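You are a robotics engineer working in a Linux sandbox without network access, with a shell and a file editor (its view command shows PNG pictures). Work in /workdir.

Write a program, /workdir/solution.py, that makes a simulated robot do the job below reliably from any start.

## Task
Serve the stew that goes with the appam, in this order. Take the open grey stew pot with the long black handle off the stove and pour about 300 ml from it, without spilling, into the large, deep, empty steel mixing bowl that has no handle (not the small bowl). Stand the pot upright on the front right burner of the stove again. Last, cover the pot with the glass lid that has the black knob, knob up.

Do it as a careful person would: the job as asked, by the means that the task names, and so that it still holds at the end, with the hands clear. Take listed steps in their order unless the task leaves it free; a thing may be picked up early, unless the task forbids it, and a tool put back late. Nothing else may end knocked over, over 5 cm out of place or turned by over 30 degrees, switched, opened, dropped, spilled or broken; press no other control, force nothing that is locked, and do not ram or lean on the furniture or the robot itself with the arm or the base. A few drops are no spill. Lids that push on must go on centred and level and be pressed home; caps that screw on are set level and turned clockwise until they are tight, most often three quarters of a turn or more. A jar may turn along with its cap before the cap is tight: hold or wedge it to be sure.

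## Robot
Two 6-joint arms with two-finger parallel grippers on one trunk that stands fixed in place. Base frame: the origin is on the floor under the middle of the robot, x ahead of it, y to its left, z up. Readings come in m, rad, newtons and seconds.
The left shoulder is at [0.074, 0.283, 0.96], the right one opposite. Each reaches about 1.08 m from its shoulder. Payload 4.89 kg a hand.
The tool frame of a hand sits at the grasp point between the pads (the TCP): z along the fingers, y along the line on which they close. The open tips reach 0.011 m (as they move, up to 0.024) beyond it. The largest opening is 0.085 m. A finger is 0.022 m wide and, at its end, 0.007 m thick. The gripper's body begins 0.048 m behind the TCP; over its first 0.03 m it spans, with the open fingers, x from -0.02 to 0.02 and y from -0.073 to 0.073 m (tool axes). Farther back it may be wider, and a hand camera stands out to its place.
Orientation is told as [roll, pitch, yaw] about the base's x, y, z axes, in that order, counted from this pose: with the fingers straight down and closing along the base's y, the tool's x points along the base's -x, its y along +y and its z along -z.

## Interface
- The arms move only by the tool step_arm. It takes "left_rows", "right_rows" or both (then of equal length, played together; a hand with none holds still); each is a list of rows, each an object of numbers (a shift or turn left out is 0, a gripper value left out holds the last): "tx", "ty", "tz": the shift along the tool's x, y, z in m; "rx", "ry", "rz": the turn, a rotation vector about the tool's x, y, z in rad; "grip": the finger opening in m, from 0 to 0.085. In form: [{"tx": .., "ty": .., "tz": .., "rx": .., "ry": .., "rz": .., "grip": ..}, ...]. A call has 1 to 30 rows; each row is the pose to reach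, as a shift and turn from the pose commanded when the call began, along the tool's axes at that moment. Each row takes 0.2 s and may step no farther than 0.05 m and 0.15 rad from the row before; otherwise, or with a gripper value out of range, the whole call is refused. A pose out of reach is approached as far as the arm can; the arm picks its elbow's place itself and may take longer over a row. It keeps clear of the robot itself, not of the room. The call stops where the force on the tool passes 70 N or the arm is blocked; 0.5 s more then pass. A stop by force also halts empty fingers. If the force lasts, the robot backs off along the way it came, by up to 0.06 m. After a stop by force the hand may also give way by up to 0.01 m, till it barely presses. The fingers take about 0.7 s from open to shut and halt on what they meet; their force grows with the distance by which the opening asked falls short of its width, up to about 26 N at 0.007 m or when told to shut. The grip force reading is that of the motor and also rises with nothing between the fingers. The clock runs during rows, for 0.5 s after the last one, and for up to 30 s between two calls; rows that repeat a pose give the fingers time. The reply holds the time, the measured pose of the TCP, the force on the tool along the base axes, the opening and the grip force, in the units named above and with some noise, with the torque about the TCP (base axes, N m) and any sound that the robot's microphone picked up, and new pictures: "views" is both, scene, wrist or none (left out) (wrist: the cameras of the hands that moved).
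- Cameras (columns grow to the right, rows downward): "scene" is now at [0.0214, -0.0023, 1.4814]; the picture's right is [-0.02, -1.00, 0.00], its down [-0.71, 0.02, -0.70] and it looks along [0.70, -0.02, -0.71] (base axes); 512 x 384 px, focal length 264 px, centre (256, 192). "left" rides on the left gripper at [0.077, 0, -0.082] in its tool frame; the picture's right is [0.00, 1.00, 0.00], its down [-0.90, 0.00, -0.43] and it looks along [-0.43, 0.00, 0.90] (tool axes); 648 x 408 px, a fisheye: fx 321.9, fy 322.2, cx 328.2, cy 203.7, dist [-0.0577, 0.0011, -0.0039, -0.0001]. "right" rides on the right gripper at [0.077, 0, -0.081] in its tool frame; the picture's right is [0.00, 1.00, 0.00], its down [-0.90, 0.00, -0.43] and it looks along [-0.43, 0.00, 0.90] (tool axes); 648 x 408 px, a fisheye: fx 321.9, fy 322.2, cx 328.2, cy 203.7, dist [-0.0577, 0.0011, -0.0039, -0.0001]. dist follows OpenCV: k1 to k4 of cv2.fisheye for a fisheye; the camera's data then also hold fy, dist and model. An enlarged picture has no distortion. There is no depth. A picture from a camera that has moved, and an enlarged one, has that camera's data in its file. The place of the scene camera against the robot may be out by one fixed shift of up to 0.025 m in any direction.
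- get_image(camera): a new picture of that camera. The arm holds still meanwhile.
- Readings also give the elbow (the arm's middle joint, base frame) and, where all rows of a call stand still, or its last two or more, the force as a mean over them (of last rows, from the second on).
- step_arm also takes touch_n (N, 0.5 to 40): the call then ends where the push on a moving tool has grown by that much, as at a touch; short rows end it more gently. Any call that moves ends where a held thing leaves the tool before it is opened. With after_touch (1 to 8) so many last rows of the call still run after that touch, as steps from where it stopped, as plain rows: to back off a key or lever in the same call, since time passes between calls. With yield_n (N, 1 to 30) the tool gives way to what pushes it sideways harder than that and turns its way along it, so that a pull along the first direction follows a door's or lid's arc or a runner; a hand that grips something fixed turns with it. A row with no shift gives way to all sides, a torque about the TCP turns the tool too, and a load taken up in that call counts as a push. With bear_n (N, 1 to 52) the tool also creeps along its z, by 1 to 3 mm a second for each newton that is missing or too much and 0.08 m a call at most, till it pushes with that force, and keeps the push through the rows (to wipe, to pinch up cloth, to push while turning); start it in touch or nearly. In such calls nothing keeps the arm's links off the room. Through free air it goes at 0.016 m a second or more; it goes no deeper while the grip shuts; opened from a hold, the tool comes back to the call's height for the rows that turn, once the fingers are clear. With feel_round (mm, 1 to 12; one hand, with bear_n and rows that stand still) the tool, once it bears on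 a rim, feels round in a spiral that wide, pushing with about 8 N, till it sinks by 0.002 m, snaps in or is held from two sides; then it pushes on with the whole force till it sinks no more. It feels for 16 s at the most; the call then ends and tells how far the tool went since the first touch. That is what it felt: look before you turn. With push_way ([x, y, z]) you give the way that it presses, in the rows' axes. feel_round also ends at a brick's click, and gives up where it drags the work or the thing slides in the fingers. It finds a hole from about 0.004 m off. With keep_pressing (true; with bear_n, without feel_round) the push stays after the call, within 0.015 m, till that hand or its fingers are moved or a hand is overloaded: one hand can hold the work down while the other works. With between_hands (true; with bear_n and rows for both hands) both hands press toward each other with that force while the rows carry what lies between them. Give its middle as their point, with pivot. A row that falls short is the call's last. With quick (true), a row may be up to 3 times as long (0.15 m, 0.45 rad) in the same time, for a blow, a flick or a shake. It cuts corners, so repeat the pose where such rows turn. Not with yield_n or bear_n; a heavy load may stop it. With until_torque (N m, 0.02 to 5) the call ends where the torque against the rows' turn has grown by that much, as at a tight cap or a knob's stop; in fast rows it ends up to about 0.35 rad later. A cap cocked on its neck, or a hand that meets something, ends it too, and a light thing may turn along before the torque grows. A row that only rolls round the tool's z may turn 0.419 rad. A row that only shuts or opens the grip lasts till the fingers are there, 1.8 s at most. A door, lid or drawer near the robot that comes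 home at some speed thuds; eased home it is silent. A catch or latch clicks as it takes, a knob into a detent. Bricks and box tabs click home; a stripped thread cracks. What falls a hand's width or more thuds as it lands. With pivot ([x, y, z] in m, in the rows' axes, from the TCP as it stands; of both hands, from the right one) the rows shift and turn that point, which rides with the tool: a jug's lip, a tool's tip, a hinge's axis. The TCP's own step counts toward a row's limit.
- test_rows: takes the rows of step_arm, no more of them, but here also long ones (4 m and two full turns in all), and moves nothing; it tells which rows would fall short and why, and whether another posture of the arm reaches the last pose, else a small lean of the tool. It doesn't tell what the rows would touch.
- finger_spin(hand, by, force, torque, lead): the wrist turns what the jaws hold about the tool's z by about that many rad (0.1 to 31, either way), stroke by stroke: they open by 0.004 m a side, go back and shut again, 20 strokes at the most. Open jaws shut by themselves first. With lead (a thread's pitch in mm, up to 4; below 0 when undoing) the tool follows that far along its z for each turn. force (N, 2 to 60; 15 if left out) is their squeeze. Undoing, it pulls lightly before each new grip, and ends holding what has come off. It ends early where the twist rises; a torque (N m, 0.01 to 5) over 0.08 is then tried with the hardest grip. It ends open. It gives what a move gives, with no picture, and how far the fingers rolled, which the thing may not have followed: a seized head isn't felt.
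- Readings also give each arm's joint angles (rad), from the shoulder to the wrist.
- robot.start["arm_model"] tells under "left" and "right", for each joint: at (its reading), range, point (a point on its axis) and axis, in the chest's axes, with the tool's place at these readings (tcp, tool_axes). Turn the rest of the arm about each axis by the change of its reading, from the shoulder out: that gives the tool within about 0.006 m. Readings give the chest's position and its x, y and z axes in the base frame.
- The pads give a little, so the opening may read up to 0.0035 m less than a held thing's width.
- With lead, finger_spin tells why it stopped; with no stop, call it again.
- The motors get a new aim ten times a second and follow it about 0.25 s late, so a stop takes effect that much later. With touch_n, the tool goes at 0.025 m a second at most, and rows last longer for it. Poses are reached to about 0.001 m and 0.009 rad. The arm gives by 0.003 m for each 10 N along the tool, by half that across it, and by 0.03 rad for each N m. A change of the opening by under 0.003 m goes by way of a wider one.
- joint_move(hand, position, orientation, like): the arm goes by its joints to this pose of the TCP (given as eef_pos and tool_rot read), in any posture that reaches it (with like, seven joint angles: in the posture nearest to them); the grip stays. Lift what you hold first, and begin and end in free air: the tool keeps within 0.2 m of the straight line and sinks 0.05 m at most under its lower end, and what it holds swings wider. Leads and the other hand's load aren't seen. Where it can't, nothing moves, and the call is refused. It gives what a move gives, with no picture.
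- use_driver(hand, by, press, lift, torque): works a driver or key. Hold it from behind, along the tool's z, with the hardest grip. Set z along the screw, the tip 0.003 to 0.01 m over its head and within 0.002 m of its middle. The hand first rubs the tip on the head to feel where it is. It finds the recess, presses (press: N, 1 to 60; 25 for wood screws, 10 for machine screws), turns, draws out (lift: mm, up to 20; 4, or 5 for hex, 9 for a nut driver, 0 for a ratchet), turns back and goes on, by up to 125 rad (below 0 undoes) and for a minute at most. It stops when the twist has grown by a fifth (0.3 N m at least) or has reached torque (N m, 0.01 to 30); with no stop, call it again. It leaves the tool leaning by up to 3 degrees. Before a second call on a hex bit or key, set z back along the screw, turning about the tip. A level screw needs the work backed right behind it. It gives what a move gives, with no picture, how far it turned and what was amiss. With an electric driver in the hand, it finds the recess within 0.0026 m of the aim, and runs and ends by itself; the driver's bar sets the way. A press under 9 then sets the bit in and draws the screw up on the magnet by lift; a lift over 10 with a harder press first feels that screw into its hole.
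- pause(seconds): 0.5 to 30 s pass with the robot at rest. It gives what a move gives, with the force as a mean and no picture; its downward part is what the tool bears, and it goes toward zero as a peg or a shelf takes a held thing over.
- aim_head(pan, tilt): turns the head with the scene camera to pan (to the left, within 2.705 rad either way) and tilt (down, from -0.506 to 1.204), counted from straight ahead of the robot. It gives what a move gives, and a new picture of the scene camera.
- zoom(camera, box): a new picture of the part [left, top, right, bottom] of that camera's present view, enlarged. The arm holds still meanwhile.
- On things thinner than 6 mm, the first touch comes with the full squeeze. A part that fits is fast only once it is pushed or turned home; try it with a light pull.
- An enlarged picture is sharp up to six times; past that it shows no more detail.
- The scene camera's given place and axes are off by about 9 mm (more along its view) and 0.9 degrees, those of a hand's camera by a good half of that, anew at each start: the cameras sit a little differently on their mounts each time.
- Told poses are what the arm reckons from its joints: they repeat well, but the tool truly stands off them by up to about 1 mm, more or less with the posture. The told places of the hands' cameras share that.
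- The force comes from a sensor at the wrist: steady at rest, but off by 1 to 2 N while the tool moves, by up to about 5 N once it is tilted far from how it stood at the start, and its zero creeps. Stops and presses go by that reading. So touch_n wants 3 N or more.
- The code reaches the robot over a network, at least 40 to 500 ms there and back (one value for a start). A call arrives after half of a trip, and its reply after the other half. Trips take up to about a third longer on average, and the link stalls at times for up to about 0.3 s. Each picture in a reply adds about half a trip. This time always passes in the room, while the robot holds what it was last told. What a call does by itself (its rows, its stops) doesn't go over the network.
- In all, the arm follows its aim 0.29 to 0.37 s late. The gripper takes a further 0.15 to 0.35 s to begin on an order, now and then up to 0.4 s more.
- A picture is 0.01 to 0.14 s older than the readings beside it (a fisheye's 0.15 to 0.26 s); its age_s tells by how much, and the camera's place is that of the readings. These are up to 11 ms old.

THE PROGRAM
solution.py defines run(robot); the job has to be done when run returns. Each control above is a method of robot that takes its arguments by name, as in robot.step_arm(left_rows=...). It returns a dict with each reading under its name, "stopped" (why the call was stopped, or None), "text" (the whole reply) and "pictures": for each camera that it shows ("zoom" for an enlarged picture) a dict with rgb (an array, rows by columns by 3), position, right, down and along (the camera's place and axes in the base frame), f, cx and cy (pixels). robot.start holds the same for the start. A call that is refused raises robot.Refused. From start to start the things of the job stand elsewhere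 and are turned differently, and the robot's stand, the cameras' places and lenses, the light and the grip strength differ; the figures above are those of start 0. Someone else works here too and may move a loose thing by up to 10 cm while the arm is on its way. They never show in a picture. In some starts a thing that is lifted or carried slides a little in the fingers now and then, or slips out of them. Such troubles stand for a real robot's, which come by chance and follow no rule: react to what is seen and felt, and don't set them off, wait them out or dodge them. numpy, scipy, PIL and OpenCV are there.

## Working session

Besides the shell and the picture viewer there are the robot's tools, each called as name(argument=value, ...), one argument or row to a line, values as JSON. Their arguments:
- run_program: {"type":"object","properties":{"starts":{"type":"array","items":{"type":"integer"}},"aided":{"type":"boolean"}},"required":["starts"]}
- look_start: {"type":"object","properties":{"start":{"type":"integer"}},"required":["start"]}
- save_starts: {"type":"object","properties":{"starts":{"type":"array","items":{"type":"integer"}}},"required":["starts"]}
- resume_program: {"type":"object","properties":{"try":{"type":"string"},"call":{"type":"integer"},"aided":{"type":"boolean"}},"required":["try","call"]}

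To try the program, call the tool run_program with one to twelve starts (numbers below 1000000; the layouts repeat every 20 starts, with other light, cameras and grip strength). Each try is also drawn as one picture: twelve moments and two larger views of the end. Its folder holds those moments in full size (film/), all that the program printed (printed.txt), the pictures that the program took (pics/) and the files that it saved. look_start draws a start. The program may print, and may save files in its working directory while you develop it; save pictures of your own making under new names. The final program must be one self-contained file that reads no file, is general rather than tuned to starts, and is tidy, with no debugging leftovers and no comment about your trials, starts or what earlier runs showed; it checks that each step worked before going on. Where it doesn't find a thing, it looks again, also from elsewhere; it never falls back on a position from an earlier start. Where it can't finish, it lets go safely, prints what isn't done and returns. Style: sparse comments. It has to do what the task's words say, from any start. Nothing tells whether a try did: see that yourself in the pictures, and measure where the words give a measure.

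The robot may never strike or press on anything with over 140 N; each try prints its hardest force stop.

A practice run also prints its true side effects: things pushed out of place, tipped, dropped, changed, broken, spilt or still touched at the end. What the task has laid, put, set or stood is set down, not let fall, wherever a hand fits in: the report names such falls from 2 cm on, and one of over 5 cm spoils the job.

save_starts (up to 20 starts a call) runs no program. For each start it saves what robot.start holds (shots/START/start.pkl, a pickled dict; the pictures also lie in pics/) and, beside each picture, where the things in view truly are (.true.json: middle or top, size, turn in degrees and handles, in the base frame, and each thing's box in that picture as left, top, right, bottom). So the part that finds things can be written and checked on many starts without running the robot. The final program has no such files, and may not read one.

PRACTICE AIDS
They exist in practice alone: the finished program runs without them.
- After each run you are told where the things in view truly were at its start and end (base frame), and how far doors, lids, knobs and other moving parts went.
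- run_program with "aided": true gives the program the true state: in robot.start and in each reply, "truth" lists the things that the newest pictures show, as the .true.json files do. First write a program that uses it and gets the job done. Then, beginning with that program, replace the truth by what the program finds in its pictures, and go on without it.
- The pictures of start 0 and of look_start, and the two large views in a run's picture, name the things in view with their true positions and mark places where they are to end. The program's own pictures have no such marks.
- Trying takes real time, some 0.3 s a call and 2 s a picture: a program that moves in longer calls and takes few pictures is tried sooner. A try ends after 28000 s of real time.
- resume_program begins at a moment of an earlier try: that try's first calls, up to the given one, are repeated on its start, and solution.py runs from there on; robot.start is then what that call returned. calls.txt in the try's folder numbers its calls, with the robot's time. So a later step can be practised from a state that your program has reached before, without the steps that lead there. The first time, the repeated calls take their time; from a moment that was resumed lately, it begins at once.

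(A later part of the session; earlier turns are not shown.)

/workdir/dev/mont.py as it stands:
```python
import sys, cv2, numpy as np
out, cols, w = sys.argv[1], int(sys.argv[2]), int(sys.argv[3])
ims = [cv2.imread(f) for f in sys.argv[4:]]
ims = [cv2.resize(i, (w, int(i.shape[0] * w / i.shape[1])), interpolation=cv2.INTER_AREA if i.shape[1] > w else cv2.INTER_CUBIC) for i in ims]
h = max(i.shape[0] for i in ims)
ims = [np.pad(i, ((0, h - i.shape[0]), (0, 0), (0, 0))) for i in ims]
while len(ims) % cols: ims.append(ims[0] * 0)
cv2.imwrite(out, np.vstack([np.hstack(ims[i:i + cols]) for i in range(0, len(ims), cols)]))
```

resume_program(
  try="007_start0",
  call=9,
  aided=true,
)

```text
start 0: the program ran to its end; ended at 128 s after 74 calls; force stops 0; side effects: none; picture: runs/014_start0/film.png
truly, at the start (base frame, m): stew pot middle [0.743, 0.354, 0.985], turned -90.0 degrees; steel mixing bowl middle [0.545, 0.046, 0.847], turned 88.0 degrees; large glass lid middle [0.531, -0.365, 0.829], turned -78.0 degrees; front right burner knob middle [0.616, 0.34, 0.854], turned to 0.0 degrees (shut 0.0, open 150.0)
truly, at the end (base frame, m): stew pot middle [0.754, 0.345, 0.985], turned -88.0 degrees; steel mixing bowl middle [0.545, 0.046, 0.847], turned 88.0 degrees; large glass lid middle [0.531, -0.365, 0.829], turned -78.0 degrees; back right burner knob middle [0.616, 0.46, 0.854], turned to 0.0 degrees (shut 0.0, open 150.0); back left burner knob middle [0.616, 0.59, 0.854], turned to 150.0 degrees (shut 0.0, open 150.0); front right burner knob middle [0.616, 0.34, 0.854], turned to 0.0 degrees (shut 0.0, open 150.0); burner head middle [0.792, 0.35, 0.909], turned 48.0 degrees; pan support middle [0.795, 0.349, 0.917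], turned -44.0 degrees; front left burner knob middle [0.616, 0.71, 0.854], turned to 0.0 degrees (shut 0.0, open 150.0); fluted dinner plate middle [0.758, 0.721, 0.949], turned -90.0 degrees; appam pancake middle [0.756, 0.725, 0.948]; pan support middle [0.792, 0.7, 0.916], turned -70.0 degrees; burner head middle [0.792, 0.7, 0.909], turned -30.0 degrees
truly, parts that move: front right burner knob turns from 0 (shut) to 150 (open) degrees: 0 at the start, 0 to 0 on the way, 0 at the end; back right burner knob turns from 0 (shut) to 150 (open) degrees: 0 at the start, 0 to 0 on the way, 0 at the end; back left burner knob turns from 0 (shut) to 150 (open) degrees: 150 at the start, 150 to 150 on the way, 150 at the end; front left burner knob turns from 0 (shut) to 150 (open) degrees: 0 at the start, 0 to 0 on the way, 0 at the end
001] [0.743, 0.354, 0.985] -90.0 2 [0.936, 1.034]
grip F d,s,z [-1.6 -1.7 -3.6] M [-0.22  1.32 -0.25] D 0.068 25.4 sag [ 0.1  2.5 -0.3] dp [ 0.0006 -0.0014 -0.0031] [0.741, 0.357, 0.985] -92.0 2 [0.935, 1.035]
0 F d,s,z [  0.2   0.3 -16.5] M [-0.1   2.73 -0.01] D 0.068 24.2 sag [ 0.2  3.2 -0.2] dp [ 0.0006 -0.0004 -0.0011] [0.742, 0.358, 0.986] -91.0 2 [0.936, 1.036]
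1 F d,s,z [ -0.    0.4 -23. ] M [-0.17  2.73  0.  ] D 0.068 24.8 sag [0.1 1.6 0.1] dp [0.0012 0.0001 0.003 ] [0.743, 0.359, 0.992] -91.0 3 [0.939, 1.045]
2 F d,s,z [  0.2   0.3 -23. ] M [-0.15  2.73 -0.04] D 0.068 24.1 sag [ 0.1  0.7 -0.1] dp [ 0.0008 -0.0002  0.0064] [0.743, 0.358, 0.998] -91.0 4 [0.942, 1.053]
3 F d,s,z [  0.2   0.4 -22.9] M [-0.15  2.74 -0.07] D 0.068 24.6 sag [ 0.  -0.7 -0.2] dp [ 0.0012 -0.      0.0086] [0.743, 0.358, 1.002] -91.0 5 [0.943, 1.061]
4 F d,s,z [  0.1   0.3 -22.9] M [-0.2   2.74 -0.01] D 0.068 24.9 sag [ 0.  -1.  -0.2] dp [0.001  0.0001 0.0129] [0.744, 0.358, 1.007] -91.0 5 [0.947, 1.068]
5 F d,s,z [ -0.    0.  -22.8] M [-0.16  2.74 -0.02] D 0.068 24.2 sag [ 0.  -1.  -0.2] dp [ 0.0008 -0.0003  0.0189] [0.743, 0.358, 1.013] -91.0 5 [0.953, 1.073]
6 F d,s,z [ -0.    0.  -22.7] M [-0.08  2.62  0.02] D 0.07 24.9 sag [ 0.1 -5.8 -0.2] dp [ 0.0011 -0.0003  0.0275] [0.741, 0.362, 1.027] -90.0 9 [0.958, 1.097]
wait F d,s,z [  0.2   0.3 -22.2] M [-0.05  2.67 -0.05] D 0.07 25.3 sag [ 0.5 -6.1 -0. ] dp [ 0.0013 -0.0003  0.0284] [0.741, 0.362, 1.027] -90.0 8 [0.958, 1.096]
== B 0.143 1.013 42 18 0.009 [0.74, 0.356, 0.985] -88.0
at F d,s,z [ 0.4 -0.2  0. ] M [ 0.02  0.03 -0.03] D 0.0847 0.2 sag [ 0.1  0.  -0.1] dp [ 0.0008 -0.0005  0.0002] [0.74, 0.356, 0.985] -88.0 2 [0.937, 1.034]
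grip F d,s,z [ 5.1  1.2 -1.7] M [-0.07  1.8   0.05] D 0.0541 25.8 sag [ 0.3  3.3 -0.1] dp [ 0.002   0.0003 -0.0023] [0.752, 0.353, 0.985] -90.0 4 [0.929, 1.041]
0 F d,s,z [ -0.2  -0.4 -20.2] M [-0.    2.86 -0.1 ] D 0.0541 25.3 sag [ 0.3  3.3 -0. ] dp [ 0.0005 -0.0002 -0.0001] [0.752, 0.351, 0.986] -91.0 4 [0.932, 1.041]
1 F d,s,z [  0.5   0.5 -20.4] M [-0.15  2.94  0.03] D 0.0575 25.8 sag [ 0.2  1.8 -0.1] dp [ 0.0009 -0.0007  0.0032] [0.751, 0.349, 0.987] -92.0 4 [0.932, 1.043]
2 F d,s,z [  0.2  -0.1 -22.2] M [-0.26  3.18 -0.04] D 0.0598 25.5 sag [ 0.1  1.  -0.3] dp [ 0.0012 -0.0002  0.0059] [0.751, 0.348, 0.988] -92.0 4 [0.932, 1.044]
3 F d,s,z [  0.1  -0.2 -22.5] M [-0.27  3.29  0.  ] D 0.0609 25.2 sag [-0.   0.3 -0.4] dp [ 0.0009 -0.0004  0.0092] [0.751, 0.347, 0.992] -93.0 4 [0.934, 1.049]
```

```bash
cd /workdir/runs/014_start0; cat printed.txt | head -12| cut -c1-300; python3 /workdir/dev/mont.py /workdir/pics/a.png 2 648 [AB][ab].png
```

```text
== A 0.138 1.012 44 18 0.009 [0.743, 0.354, 0.985] -90.0
at F d,s,z [ 0.4 -0.  -0.8] M [-0.11 -0.04  0.03] D 0.0853 0.0 sag [ 0.1  0.  -0. ] dp [ 0.0008 -0.0007  0.0001] [0.743, 0.354, 0.985] -90.0 2 [0.936, 1.034]
grip F d,s,z [-1.6 -1.7 -3.6] M [-0.22  1.32 -0.25] D 0.068 25.4 sag [ 0.1  2.5 -0.3] dp [ 0.0006 -0.0014 -0.0031] [0.741, 0.357, 0.985] -92.0 2 [0.935, 1.035]
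0 F d,s,z [  0.2   0.3 -16.5] M [-0.1   2.73 -0.01] D 0.068 24.2 sag [ 0.2  3.2 -0.2] dp [ 0.0006 -0.0004 -0.0011] [0.742, 0.358, 0.986] -91.0 2 [0.936, 1.036]
1 F d,s,z [ -0.    0.4 -23. ] M [-0.17  2.73  0.  ] D 0.068 24.8 sag [0.1 1.6 0.1] dp [0.0012 0.0001 0.003 ] [0.743, 0.359, 0.992] -91.0 3 [0.939, 1.045]
2 F d,s,z [  0.2   0.3 -23. ] M [-0.15  2.73 -0.04] D 0.068 24.1 sag [ 0.1  0.7 -0.1] dp [ 0.0008 -0.0002  0.0064] [0.743, 0.358, 0.998] -91.0 4 [0.942, 1.053]
3 F d,s,z [  0.2   0.4 -22.9] M [-0.15  2.74 -0.07] D 0.068 24.6 sag [ 0.  -0.7 -0.2] dp [ 0.0012 -0.      0.0086] [0.743, 0.358, 1.002] -91.0 5 [0.943, 1.061]
4 F d,s,z [  0.1   0.3 -22.9] M [-0.2   2.74 -0.01] D 0.068 24.9 sag [ 0.  -1.  -0.2] dp [0.001  0.0001 0.0129] [0.744, 0.358, 1.007] -91.0 5 [0.947, 1.068]
5 F d,s,z [ -0.    0.  -22.8] M [-0.16  2.74 -0.02] D 0.068 24.2 sag [ 0.  -1.  -0.2] dp [ 0.0008 -0.0003  0.0189] [0.743, 0.358, 1.013] -91.0 5 [0.953, 1.073]
6 F d,s,z [ -0.    0.  -22.7] M [-0.08  2.62  0.02] D 0.07 24.9 sag [ 0.1 -5.8 -0.2] dp [ 0.0011 -0.0003  0.0275] [0.741, 0.362, 1.027] -90.0 9 [0.958, 1.097]
wait F d,s,z [  0.2   0.3 -22.2] M [-0.05  2.67 -0.05] D 0.07 25.3 sag [ 0.5 -6.1 -0. ] dp [ 0.0013 -0.0003  0.0284] [0.741, 0.362, 1.027] -90.0 8 [0.958, 1.096]
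== B 0.143 1.013 42 18 0.009 [0.74, 0.356, 0.985] -88.0
```

```bash
cd /workdir; cat dev/e6.py | head -50; ls runs
```

```text
def trial(b, name, r, h, phi, psi, depth, beta=3):
    robot = b.r
    C, d, t = pot_truth(b)
    print('==', name, r, h, phi, psi, depth, t['centre'], t['yaw'])
    d2 = rot(-UP * np.radians(psi)) @ d
    z = np.cross(UP, -d2); side = np.cross(UP, -d)
    ph = np.radians(phi)
    R = frame(z, -(d2 * np.cos(ph) + UP * np.sin(ph)))
    R0 = frame(z, -(d2 * np.cos(ph + 0.15) + UP * np.sin(ph + 0.15)))
    R = rot(d * np.radians(beta)) @ R; R0 = rot(d * np.radians(beta)) @ R0
    p = C + d * r + UP * h + depth * z
    out = p + 0.10 * d + 0.004 * UP
    t = robot.test_rows(left_rows=b.rows('left', [(out, R0), (p, R0), (p, R), (p + 0.03 * UP, rot(-side * 0.11) @ R)]))['text']
    if 'every row' not in t: print(t); return
    b.move('left', out, R0, grip=0.085)
    f0 = np.array(robot.pause(seconds=1)['left_mean force']); m0 = np.array(b.last['left_moment'])
    b.move('left', p + 0.03 * d + 0.004 * UP, v=0.02)
    b.move('left', p, v=0.01, touch_n=5)
    b.move('left', p, R, touch_n=8)
    def log(tag):
        r = b.last = robot.pause(seconds=0.6)
        F = np.array(r['left_mean force']) - f0; M = np.array(r['left_moment']) - m0
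        t = pot_truth(b)[2]
        pm, Rm = b.pose('left')
        print(tag, 'F d,s,z', np.round([F @ d, F @ side, F[2]], 1), 'M', np.round([M @ d, M @ side, M[2]], 2), 'D', r['left_opening'], r['left_finger_force'], 'sag', np.round(np.degrees(Rot.from_matrix(Rm @ R.T).as_rotvec() @ np.array([d, side, UP]).T), 1), 'dp', (pm - p) @ np.array([d, side, UP]).T, t['centre'], t['yaw'], t['tilt'], t['foot_top_z'])
        return r['left_opening']
    log('at')
    b.grip('left', 0, 2)
    D0 = log('grip')
    b.pic('left', name + 'a')
    for k, (dz, da) in enumerate([(0.004, 0.03), (0.008, 0.06), (0.011, 0.08), (0.014, 0.10), (0.018, 0.11), (0.024, 0.11), (0.03, 0.11)]):
        b.move('left', p + UP * dz, rot(-side * da) @ R, v=0.002, w=0.01)
        if abs(log(k) - D0) > 0.006: break
    else:
        robot.pause(seconds=10); log('wait')
    b.pic('left', name + 'b')
    b.move('left', p + 0.003 * UP, rot(-side * 0.02) @ R, v=0.004, w=0.02)
    b.grip('left', 0.085)
    b.move('left', p + 0.003 * UP, R0)
    b.move('left', out, v=0.02)

def run(robot):
    b = Bot(robot)
    C, d, t = pot_truth(b)
    d2 = rot(-UP * np.radians(20)) @ d
    b.move('left', C + d * 0.25 + UP * 1.12, frame(np.cross(UP, -d2), -(d2 * 0.5 + UP * 0.86)), grip=0.085)
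    trial(b, 'A', 0.138, 1.012, 44, 18, 0.009, 0)
    trial(b, 'B', 0.143, 1.013, 42, 18, 0.009, 0)
002_start0
003_start0
004_start0
005_start0
006_start0
007_start0
008_start0
009_start0
010_start0
011_start0
012_start0
013_start0
014_start0
```

View /workdir/pics/a.png

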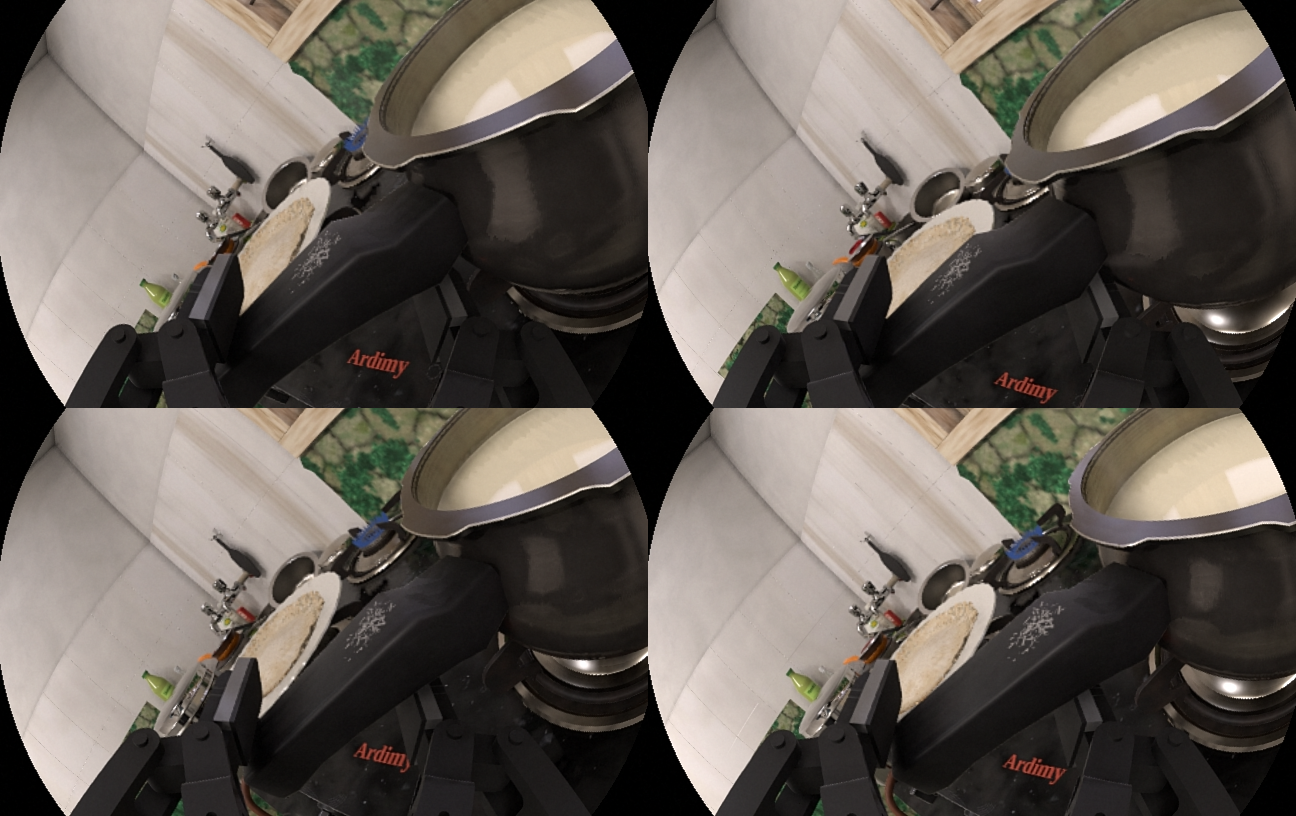

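```bash
cd /workdir; ls; ls dev runs; cat dev/base.py; cat dev/e6.py
```

```text
dev
pics
runs
shots
solution.py
start0
dev:
base.py
e1.py
e2.py
e3.py
e4.py
e5.py
e6.py
grid.py
mont.py
tri.py

runs:
002_start0
003_start0
004_start0
005_start0
006_start0
007_start0
008_start0
009_start0
010_start0
011_start0
012_start0
013_start0
014_start0
import numpy as np, cv2, pickle, time
from scipy.spatial.transform import Rotation as Rot

DOWN = np.diag([-1.0, 1.0, -1.0])

def rot(v):
    return Rot.from_rotvec(np.asarray(v, float)).as_matrix()

def from_rpy(rpy):
    return Rot.from_euler('xyz', rpy).as_matrix() @ DOWN

def to_rpy(R):
    return Rot.from_matrix(R @ DOWN).as_euler('xyz')

class Bot:
    def __init__(s, robot):
        s.r = robot
        s.last = robot.start
        s.cmd = {h: s.pose(h) for h in ('left', 'right')}
        s.n = 0
    def pose(s, h):
        return np.array(s.last[h + '_eef_pos'], float), from_rpy(s.last[h + '_tool_rot'])
    def rows(s, h, poses, grip=None):
        p0, R0 = s.cmd[h]
        out = []
        for p, R in poses:
            t = R0.T @ (p - p0); w = Rot.from_matrix(R0.T @ R).as_rotvec()
            row = dict(zip(('tx', 'ty', 'tz', 'rx', 'ry', 'rz'), map(float, (*t, *w))))
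            if grip is not None: row['grip'] = float(grip)
            out.append(row)
        return out
    def play(s, h, poses, grip=None, **kw):
        for i in range(0, len(poses), 30):
            part = poses[i:i + 30]
            s.last = s.r.step_arm(**{h + '_rows': s.rows(h, part, grip)}, **kw)
            for l in s.last['text'].split('\n'):
                if 'out of reach' in l or 'ound' in l: print('!!', l)
            if s.last['stopped']:
                print('stopped', s.last['stopped'])
                s.cmd[h] = s.pose(h)
                return False
            s.cmd[h] = part[-1]
        return True
    def line(s, h, p, R=None, v=0.04, w=0.12, smooth=False):
        p0, R0 = s.cmd[h]
        p = np.asarray(p, float)
        R = R0 if R is None else R
        rv = Rot.from_matrix(R @ R0.T).as_rotvec()
        n = max(1, int(np.ceil(max(np.linalg.norm(p - p0) / v, np.linalg.norm(rv) / w) * (1.57 if smooth else 1))))
        u = np.arange(1, n + 1) / n
        if smooth: u = (1 - np.cos(np.pi * u)) / 2
        return [(p0 + (p - p0) * a, rot(rv * a) @ R0) for a in u]
    def move(s, h, p, R=None, v=0.04, w=0.12, grip=None, smooth=False, **kw):
        return s.play(h, s.line(h, p, R, v, w, smooth), grip, **kw)
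    def grip(s, h, g, n=1):
        return s.play(h, [s.cmd[h]] * n, g)
    def pic(s, cam, name=None, box=None):
        r = s.r.zoom(camera=cam, box=[int(b) for b in box]) if box is not None else s.r.get_image(camera=cam)
        p = r['pictures']['zoom' if box is not None else cam]
        if name:
            pickle.dump(dict(p, truth=r.get('truth')), open(name + '.pkl', 'wb'))
            cv2.imwrite(name + '.png', p['rgb'][:, :, ::-1])
        return p

def project(c, P):
    d = np.asarray(P, float) - c['position']
    x, y, z = d @ c['right'], d @ c['down'], d @ c['along']
    if c.get('model') == 'fisheye':
        r = np.hypot(x, y) + 1e-12
        t = np.arctan2(r, z); k = c['dist']
        td = t * (1 + k[0] * t**2 + k[1] * t**4 + k[2] * t**6 + k[3] * t**8)
        return np.stack([c['cx'] + c['f'] * td * x / r, c['cy'] + c['fy'] * td * y / r], -1)
    return np.stack([c['cx'] + c['f'] * x / z, c['cy'] + c.get('fy', c['f']) * y / z], -1)

def ray(c, uv):
    uv = np.asarray(uv, float)
    x = (uv[..., 0] - c['cx']) / c['f']; y = (uv[..., 1] - c['cy']) / c.get('fy', c['f'])
    z = np.ones_like(x)
    if c.get('model') == 'fisheye':
        td = np.hypot(x, y) + 1e-12; t = td.copy(); k = c['dist']
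        for _ in range(20):
            t = td / (1 + k[0] * t**2 + k[1] * t**4 + k[2] * t**6 + k[3] * t**8)
        x, y, z = x / td * np.sin(t), y / td * np.sin(t), np.cos(t)
    d = x[..., None] * c['right'] + y[..., None] * c['down'] + z[..., None] * c['along']
    return d / np.linalg.norm(d, axis=-1, keepdims=True)

def on_plane(c, uv, z):
    d = ray(c, uv)
    return c['position'] + d * ((z - c['position'][2]) / d[..., 2])[..., None]

CAM = np.array([0.077, 0, -0.082])
def cam_pose(eye, target, down):
    """tool pose with the camera at eye looking at target"""
    a = np.asarray(target, float) - eye; a /= np.linalg.norm(a)
    d = np.asarray(down, float); d = d - a * (d @ a); d /= np.linalg.norm(d)
    r = np.cross(d, a)
    Ct = np.array([[0, 1, 0], [-0.903, 0, -0.4295], [-0.4295, 0, 0.903]]).T
    R = np.array([r, d, a]).T @ np.linalg.inv(Ct)
    R = Rot.from_matrix(R).as_matrix()
    return np.asarray(eye) - R @ CAM, R

np.set_printoptions(precision=4, suppress=True, linewidth=170)
def show(b, h, tag='', truth=False):
    r = b.last
    print(tag, 't', r['clock'], 'pos', r[h + '_eef_pos'], 'rot', r[h + '_tool_rot'], 'F', r[h + '_contact_force'], 'M', r[h + '_moment'], 'open', r[h + '_opening'], r[h + '_finger_force'], [l for l in r['text'].split('\n') if 'sound' in l.lower() or 'hear' in l.lower()])
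    if truth:
        t = b.r.get_image(camera='scene').get('truth') or []
        for x in t:
            if x['name'] in ('stew pot',): print('    ', x['centre'], x['yaw'], x['tilt'], x['foot_top_z'], {k: v for k, v in x.items() if k not in ('name', 'centre', 'size', 'yaw', 'tilt', 'foot_top_z')})

def frame(z, y):
    z = np.asarray(z, float); z = z / np.linalg.norm(z)
    y = np.asarray(y, float); y = y - z * (y @ z); y /= np.linalg.norm(y)
    return np.array([np.cross(y, z), y, z]).T
UP = np.array([0, 0, 1.0])

class Kin:
    def __init__(s, start, h):
        m = start['arm_model'][h]
        s.at = np.array(m['at']); s.lim = np.array(m['range'])
        s.pt = np.array(m['point']) + np.array(start['chest position']); s.ax = np.array(m['axis'])
        s.tcp = np.array(m['tcp']) + np.array(start['chest position']); s.R = Rot.from_matrix(np.array(m['tool_axes']).T).as_matrix()
        s.free = [0, 1, 3, 4, 5, 6]
    def fk(s, q, full=False):
        R = np.eye(3); t = np.zeros(3); pts = []; axs = []
        for i in s.free:
            pts.append(R @ s.pt[i] + t); axs.append(R @ s.ax[i])
            A = rot(s.ax[i] * (q[i] - s.at[i]))
            t = t + R @ (s.pt[i] - A @ s.pt[i]); R = R @ A
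        p = R @ s.tcp + t
        return (p, R @ s.R, np.array(pts), np.array(axs)) if full else (p, R @ s.R)
    def ik(s, p, R, q):
        q = np.array(q, float)
        for _ in range(100):
            p1, R1, pts, axs = s.fk(q, True)
            e = np.r_[p - p1, 0.3 * Rot.from_matrix(R @ R1.T).as_rotvec()]
            if np.linalg.norm(e) < 1e-4: return q
            J = np.vstack([np.cross(axs, p1 - pts).T, 0.3 * axs.T])
            dq = J.T @ np.linalg.solve(J @ J.T + 1e-4 * np.eye(6), e)
            q[s.free] += dq * min(1, 0.3 / np.abs(dq).max())
            q = np.clip(q, s.lim[:, 0], s.lim[:, 1])
        return None

def jmove(b, K, h, q):
    p, R = K.fk(q)
    b.last = b.r.joint_move(hand=h, position=[float(v) for v in p], orientation=[float(v) for v in to_rpy(R)], like=[float(v) for v in q])
    b.cmd[h] = (p, R)
    print('jmove', np.array(q), b.last[h + '_joint angles'], b.last['clock'], b.last['stopped'])
def jpath(b, K, h, q1, n):
    q0 = np.array(b.last[h + '_joint angles'])
    for k in range(1, n + 1):
        jmove(b, K, h, q0 + (q1 - q0) * k / n)

def pot_truth(b):
    t = b.r.get_image(camera='left').get('truth') or []
    t = [x for x in t if x['name'] == 'stew pot']
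    if not t: t = [x for x in b.r.get_image(camera='scene')['truth'] if x['name'] == 'stew pot']
    t = t[0]
    A = rot(UP * np.radians(t['yaw'] + 90))
    C = np.array(t['centre']) + A @ np.array([0.034, -0.011, 0]); C[2] = 0
    a = np.radians(146.4 + t['yaw'] + 90)
    return C, np.array([np.cos(a), np.sin(a), 0]), t
def trial(b, name, r, h, phi, psi, depth, beta=3):
    robot = b.r
    C, d, t = pot_truth(b)
    print('==', name, r, h, phi, psi, depth, t['centre'], t['yaw'])
    d2 = rot(-UP * np.radians(psi)) @ d
    z = np.cross(UP, -d2); side = np.cross(UP, -d)
    ph = np.radians(phi)
    R = frame(z, -(d2 * np.cos(ph) + UP * np.sin(ph)))
    R0 = frame(z, -(d2 * np.cos(ph + 0.15) + UP * np.sin(ph + 0.15)))
    R = rot(d * np.radians(beta)) @ R; R0 = rot(d * np.radians(beta)) @ R0
    p = C + d * r + UP * h + depth * z
    out = p + 0.10 * d + 0.004 * UP
    t = robot.test_rows(left_rows=b.rows('left', [(out, R0), (p, R0), (p, R), (p + 0.03 * UP, rot(-side * 0.11) @ R)]))['text']
    if 'every row' not in t: print(t); return
    b.move('left', out, R0, grip=0.085)
    f0 = np.array(robot.pause(seconds=1)['left_mean force']); m0 = np.array(b.last['left_moment'])
    b.move('left', p + 0.03 * d + 0.004 * UP, v=0.02)
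    b.move('left', p, v=0.01, touch_n=5)
    b.move('left', p, R, touch_n=8)
    def log(tag):
        r = b.last = robot.pause(seconds=0.6)
        F = np.array(r['left_mean force']) - f0; M = np.array(r['left_moment']) - m0
        t = pot_truth(b)[2]
        pm, Rm = b.pose('left')
        print(tag, 'F d,s,z', np.round([F @ d, F @ side, F[2]], 1), 'M', np.round([M @ d, M @ side, M[2]], 2), 'D', r['left_opening'], r['left_finger_force'], 'sag', np.round(np.degrees(Rot.from_matrix(Rm @ R.T).as_rotvec() @ np.array([d, side, UP]).T), 1), 'dp', (pm - p) @ np.array([d, side, UP]).T, t['centre'], t['yaw'], t['tilt'], t['foot_top_z'])
        return r['left_opening']
    log('at')
    b.grip('left', 0, 2)
    D0 = log('grip')
    b.pic('left', name + 'a')
    for k, (dz, da) in enumerate([(0.004, 0.03), (0.008, 0.06), (0.011, 0.08), (0.014, 0.10), (0.018, 0.11), (0.024, 0.11), (0.03, 0.11)]):
        b.move('left', p + UP * dz, rot(-side * da) @ R, v=0.002, w=0.01)
        if abs(log(k) - D0) > 0.006: break
    else:
        robot.pause(seconds=10); log('wait')
    b.pic('left', name + 'b')
    b.move('left', p + 0.003 * UP, rot(-side * 0.02) @ R, v=0.004, w=0.02)
    b.grip('left', 0.085)
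    b.move('left', p + 0.003 * UP, R0)
    b.move('left', out, v=0.02)

def run(robot):
    b = Bot(robot)
    C, d, t = pot_truth(b)
    d2 = rot(-UP * np.radians(20)) @ d
    b.move('left', C + d * 0.25 + UP * 1.12, frame(np.cross(UP, -d2), -(d2 * 0.5 + UP * 0.86)), grip=0.085)
    trial(b, 'A', 0.138, 1.012, 44, 18, 0.009, 0)
    trial(b, 'B', 0.143, 1.013, 42, 18, 0.009, 0)
```

```bash
cd /workdir; cat runs/014_start0/printed.txt | head -60; ls runs/014_start0 runs/014_start0/film; cat runs/007_start0/calls.txt | head -20; cat dev/e4.py | head -80; cat start0/pics/000_scene.json; ls shots/0 shots/0/pics
```

```text
== A 0.138 1.012 44 18 0.009 [0.743, 0.354, 0.985] -90.0
at F d,s,z [ 0.4 -0.  -0.8] M [-0.11 -0.04  0.03] D 0.0853 0.0 sag [ 0.1  0.  -0. ] dp [ 0.0008 -0.0007  0.0001] [0.743, 0.354, 0.985] -90.0 2 [0.936, 1.034]
grip F d,s,z [-1.6 -1.7 -3.6] M [-0.22  1.32 -0.25] D 0.068 25.4 sag [ 0.1  2.5 -0.3] dp [ 0.0006 -0.0014 -0.0031] [0.741, 0.357, 0.985] -92.0 2 [0.935, 1.035]
0 F d,s,z [  0.2   0.3 -16.5] M [-0.1   2.73 -0.01] D 0.068 24.2 sag [ 0.2  3.2 -0.2] dp [ 0.0006 -0.0004 -0.0011] [0.742, 0.358, 0.986] -91.0 2 [0.936, 1.036]
1 F d,s,z [ -0.    0.4 -23. ] M [-0.17  2.73  0.  ] D 0.068 24.8 sag [0.1 1.6 0.1] dp [0.0012 0.0001 0.003 ] [0.743, 0.359, 0.992] -91.0 3 [0.939, 1.045]
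2 F d,s,z [  0.2   0.3 -23. ] M [-0.15  2.73 -0.04] D 0.068 24.1 sag [ 0.1  0.7 -0.1] dp [ 0.0008 -0.0002  0.0064] [0.743, 0.358, 0.998] -91.0 4 [0.942, 1.053]
3 F d,s,z [  0.2   0.4 -22.9] M [-0.15  2.74 -0.07] D 0.068 24.6 sag [ 0.  -0.7 -0.2] dp [ 0.0012 -0.      0.0086] [0.743, 0.358, 1.002] -91.0 5 [0.943, 1.061]
4 F d,s,z [  0.1   0.3 -22.9] M [-0.2   2.74 -0.01] D 0.068 24.9 sag [ 0.  -1.  -0.2] dp [0.001  0.0001 0.0129] [0.744, 0.358, 1.007] -91.0 5 [0.947, 1.068]
5 F d,s,z [ -0.    0.  -22.8] M [-0.16  2.74 -0.02] D 0.068 24.2 sag [ 0.  -1.  -0.2] dp [ 0.0008 -0.0003  0.0189] [0.743, 0.358, 1.013] -91.0 5 [0.953, 1.073]
6 F d,s,z [ -0.    0.  -22.7] M [-0.08  2.62  0.02] D 0.07 24.9 sag [ 0.1 -5.8 -0.2] dp [ 0.0011 -0.0003  0.0275] [0.741, 0.362, 1.027] -90.0 9 [0.958, 1.097]
wait F d,s,z [  0.2   0.3 -22.2] M [-0.05  2.67 -0.05] D 0.07 25.3 sag [ 0.5 -6.1 -0. ] dp [ 0.0013 -0.0003  0.0284] [0.741, 0.362, 1.027] -90.0 8 [0.958, 1.096]
== B 0.143 1.013 42 18 0.009 [0.74, 0.356, 0.985] -88.0
at F d,s,z [ 0.4 -0.2  0. ] M [ 0.02  0.03 -0.03] D 0.0847 0.2 sag [ 0.1  0.  -0.1] dp [ 0.0008 -0.0005  0.0002] [0.74, 0.356, 0.985] -88.0 2 [0.937, 1.034]
grip F d,s,z [ 5.1  1.2 -1.7] M [-0.07  1.8   0.05] D 0.0541 25.8 sag [ 0.3  3.3 -0.1] dp [ 0.002   0.0003 -0.0023] [0.752, 0.353, 0.985] -90.0 4 [0.929, 1.041]
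0 F d,s,z [ -0.2  -0.4 -20.2] M [-0.    2.86 -0.1 ] D 0.0541 25.3 sag [ 0.3  3.3 -0. ] dp [ 0.0005 -0.0002 -0.0001] [0.752, 0.351, 0.986] -91.0 4 [0.932, 1.041]
1 F d,s,z [  0.5   0.5 -20.4] M [-0.15  2.94  0.03] D 0.0575 25.8 sag [ 0.2  1.8 -0.1] dp [ 0.0009 -0.0007  0.0032] [0.751, 0.349, 0.987] -92.0 4 [0.932, 1.043]
2 F d,s,z [  0.2  -0.1 -22.2] M [-0.26  3.18 -0.04] D 0.0598 25.5 sag [ 0.1  1.  -0.3] dp [ 0.0012 -0.0002  0.0059] [0.751, 0.348, 0.988] -92.0 4 [0.932, 1.044]
3 F d,s,z [  0.1  -0.2 -22.5] M [-0.27  3.29  0.  ] D 0.0609 25.2 sag [-0.   0.3 -0.4] dp [ 0.0009 -0.0004  0.0092] [0.751, 0.347, 0.992] -93.0 4 [0.934, 1.049]
runs/014_start0:
Aa.pkl
Aa.png
Ab.pkl
Ab.png
Ba.pkl
Ba.png
Bb.pkl
Bb.png
calls.txt
film
film.png
pics
printed.txt
solution.py

runs/014_start0/film:
00_16s.png
01_27s.png
02_32s.png
03_43s.png
04_53s.png
05_64s.png
06_75s.png
07_87s.png
08_98s.png
09_110s.png
10_117s.png
11_128s.png
1 3.0 s step_arm
2 5.3 s joint_move
3 6.9 s joint_move
4 8.7 s joint_move
5 10.3 s joint_move
6 12.0 s joint_move
7 13.8 s joint_move
8 15.7 s joint_move
9 17.5 s joint_move
10 18.4 s get_image
def run(robot):
    b = Bot(robot); K = Kin(robot.start, 'left')
    robot.aim_head(pan=0.3, tilt=0.65)
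    C = np.array([0.777, 0.343, 0]); a = np.radians(146.4); d = np.array([np.cos(a), np.sin(a), 0])
    d2 = rot(-UP * np.radians(22)) @ d
    z = np.cross(UP, -d2)
    ph = np.radians(48)
    y = d2 * np.cos(ph) + UP * np.sin(ph)
    R = frame(z, -y)
    p = C + d * 0.150 + UP * 1.016
    b.move('left', p - 0.06 * z + 0.1 * UP, R, grip=0.08)
    b.move('left', p - 0.06 * z, R, grip=0.08)
    b.pic('left', 'pre')
    b.last = robot.pause(seconds=1); show(b, 'left', 'pre')
    b.move('left', p, R, v=0.01, touch_n=5)
    show(b, 'left', 'at')
    b.pic('left', 'at')
    b.grip('left', 0, 2)
    b.last = robot.pause(seconds=1); show(b, 'left', 'grip', True)
    for k in range(8):
        b.move('left', p + UP * 0.005 * (k + 1), v=0.002)
        b.last = robot.pause(seconds=0.5); show(b, 'left', f'up{k}', True)
    c = b.pic('scene'); u = project(c, [0.72, 0.38, 1.02])
    b.pic('scene', 'held', [u[0] - 64, u[1] - 48, u[0] + 64, u[1] + 48])
    b.pic('left', 'heldl')
    b.last = robot.pause(seconds=20); show(b, 'left', 'wait', True)
    b.move('left', p, v=0.004)
    show(b, 'left', 'down', True)
    b.grip('left', 0.08)
    b.move('left', p - 0.06 * z)
{"position": [0.0214, -0.0023, 1.4814], "right": [-0.0217, -0.9998, 0.0], "down": [-0.7128, 0.0154, -0.7012], "along": [0.7011, -0.0152, -0.7129], "f": 264.1, "cx": 256.0, "cy": 192.0, "age_s": 0.077}shots/0:
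pics
start.pkl

shots/0/pics:
000_left.json
000_left.png
000_left.true.json
000_right.json
000_right.png
000_right.true.json
000_scene.json
000_scene.png
000_scene.true.json
```

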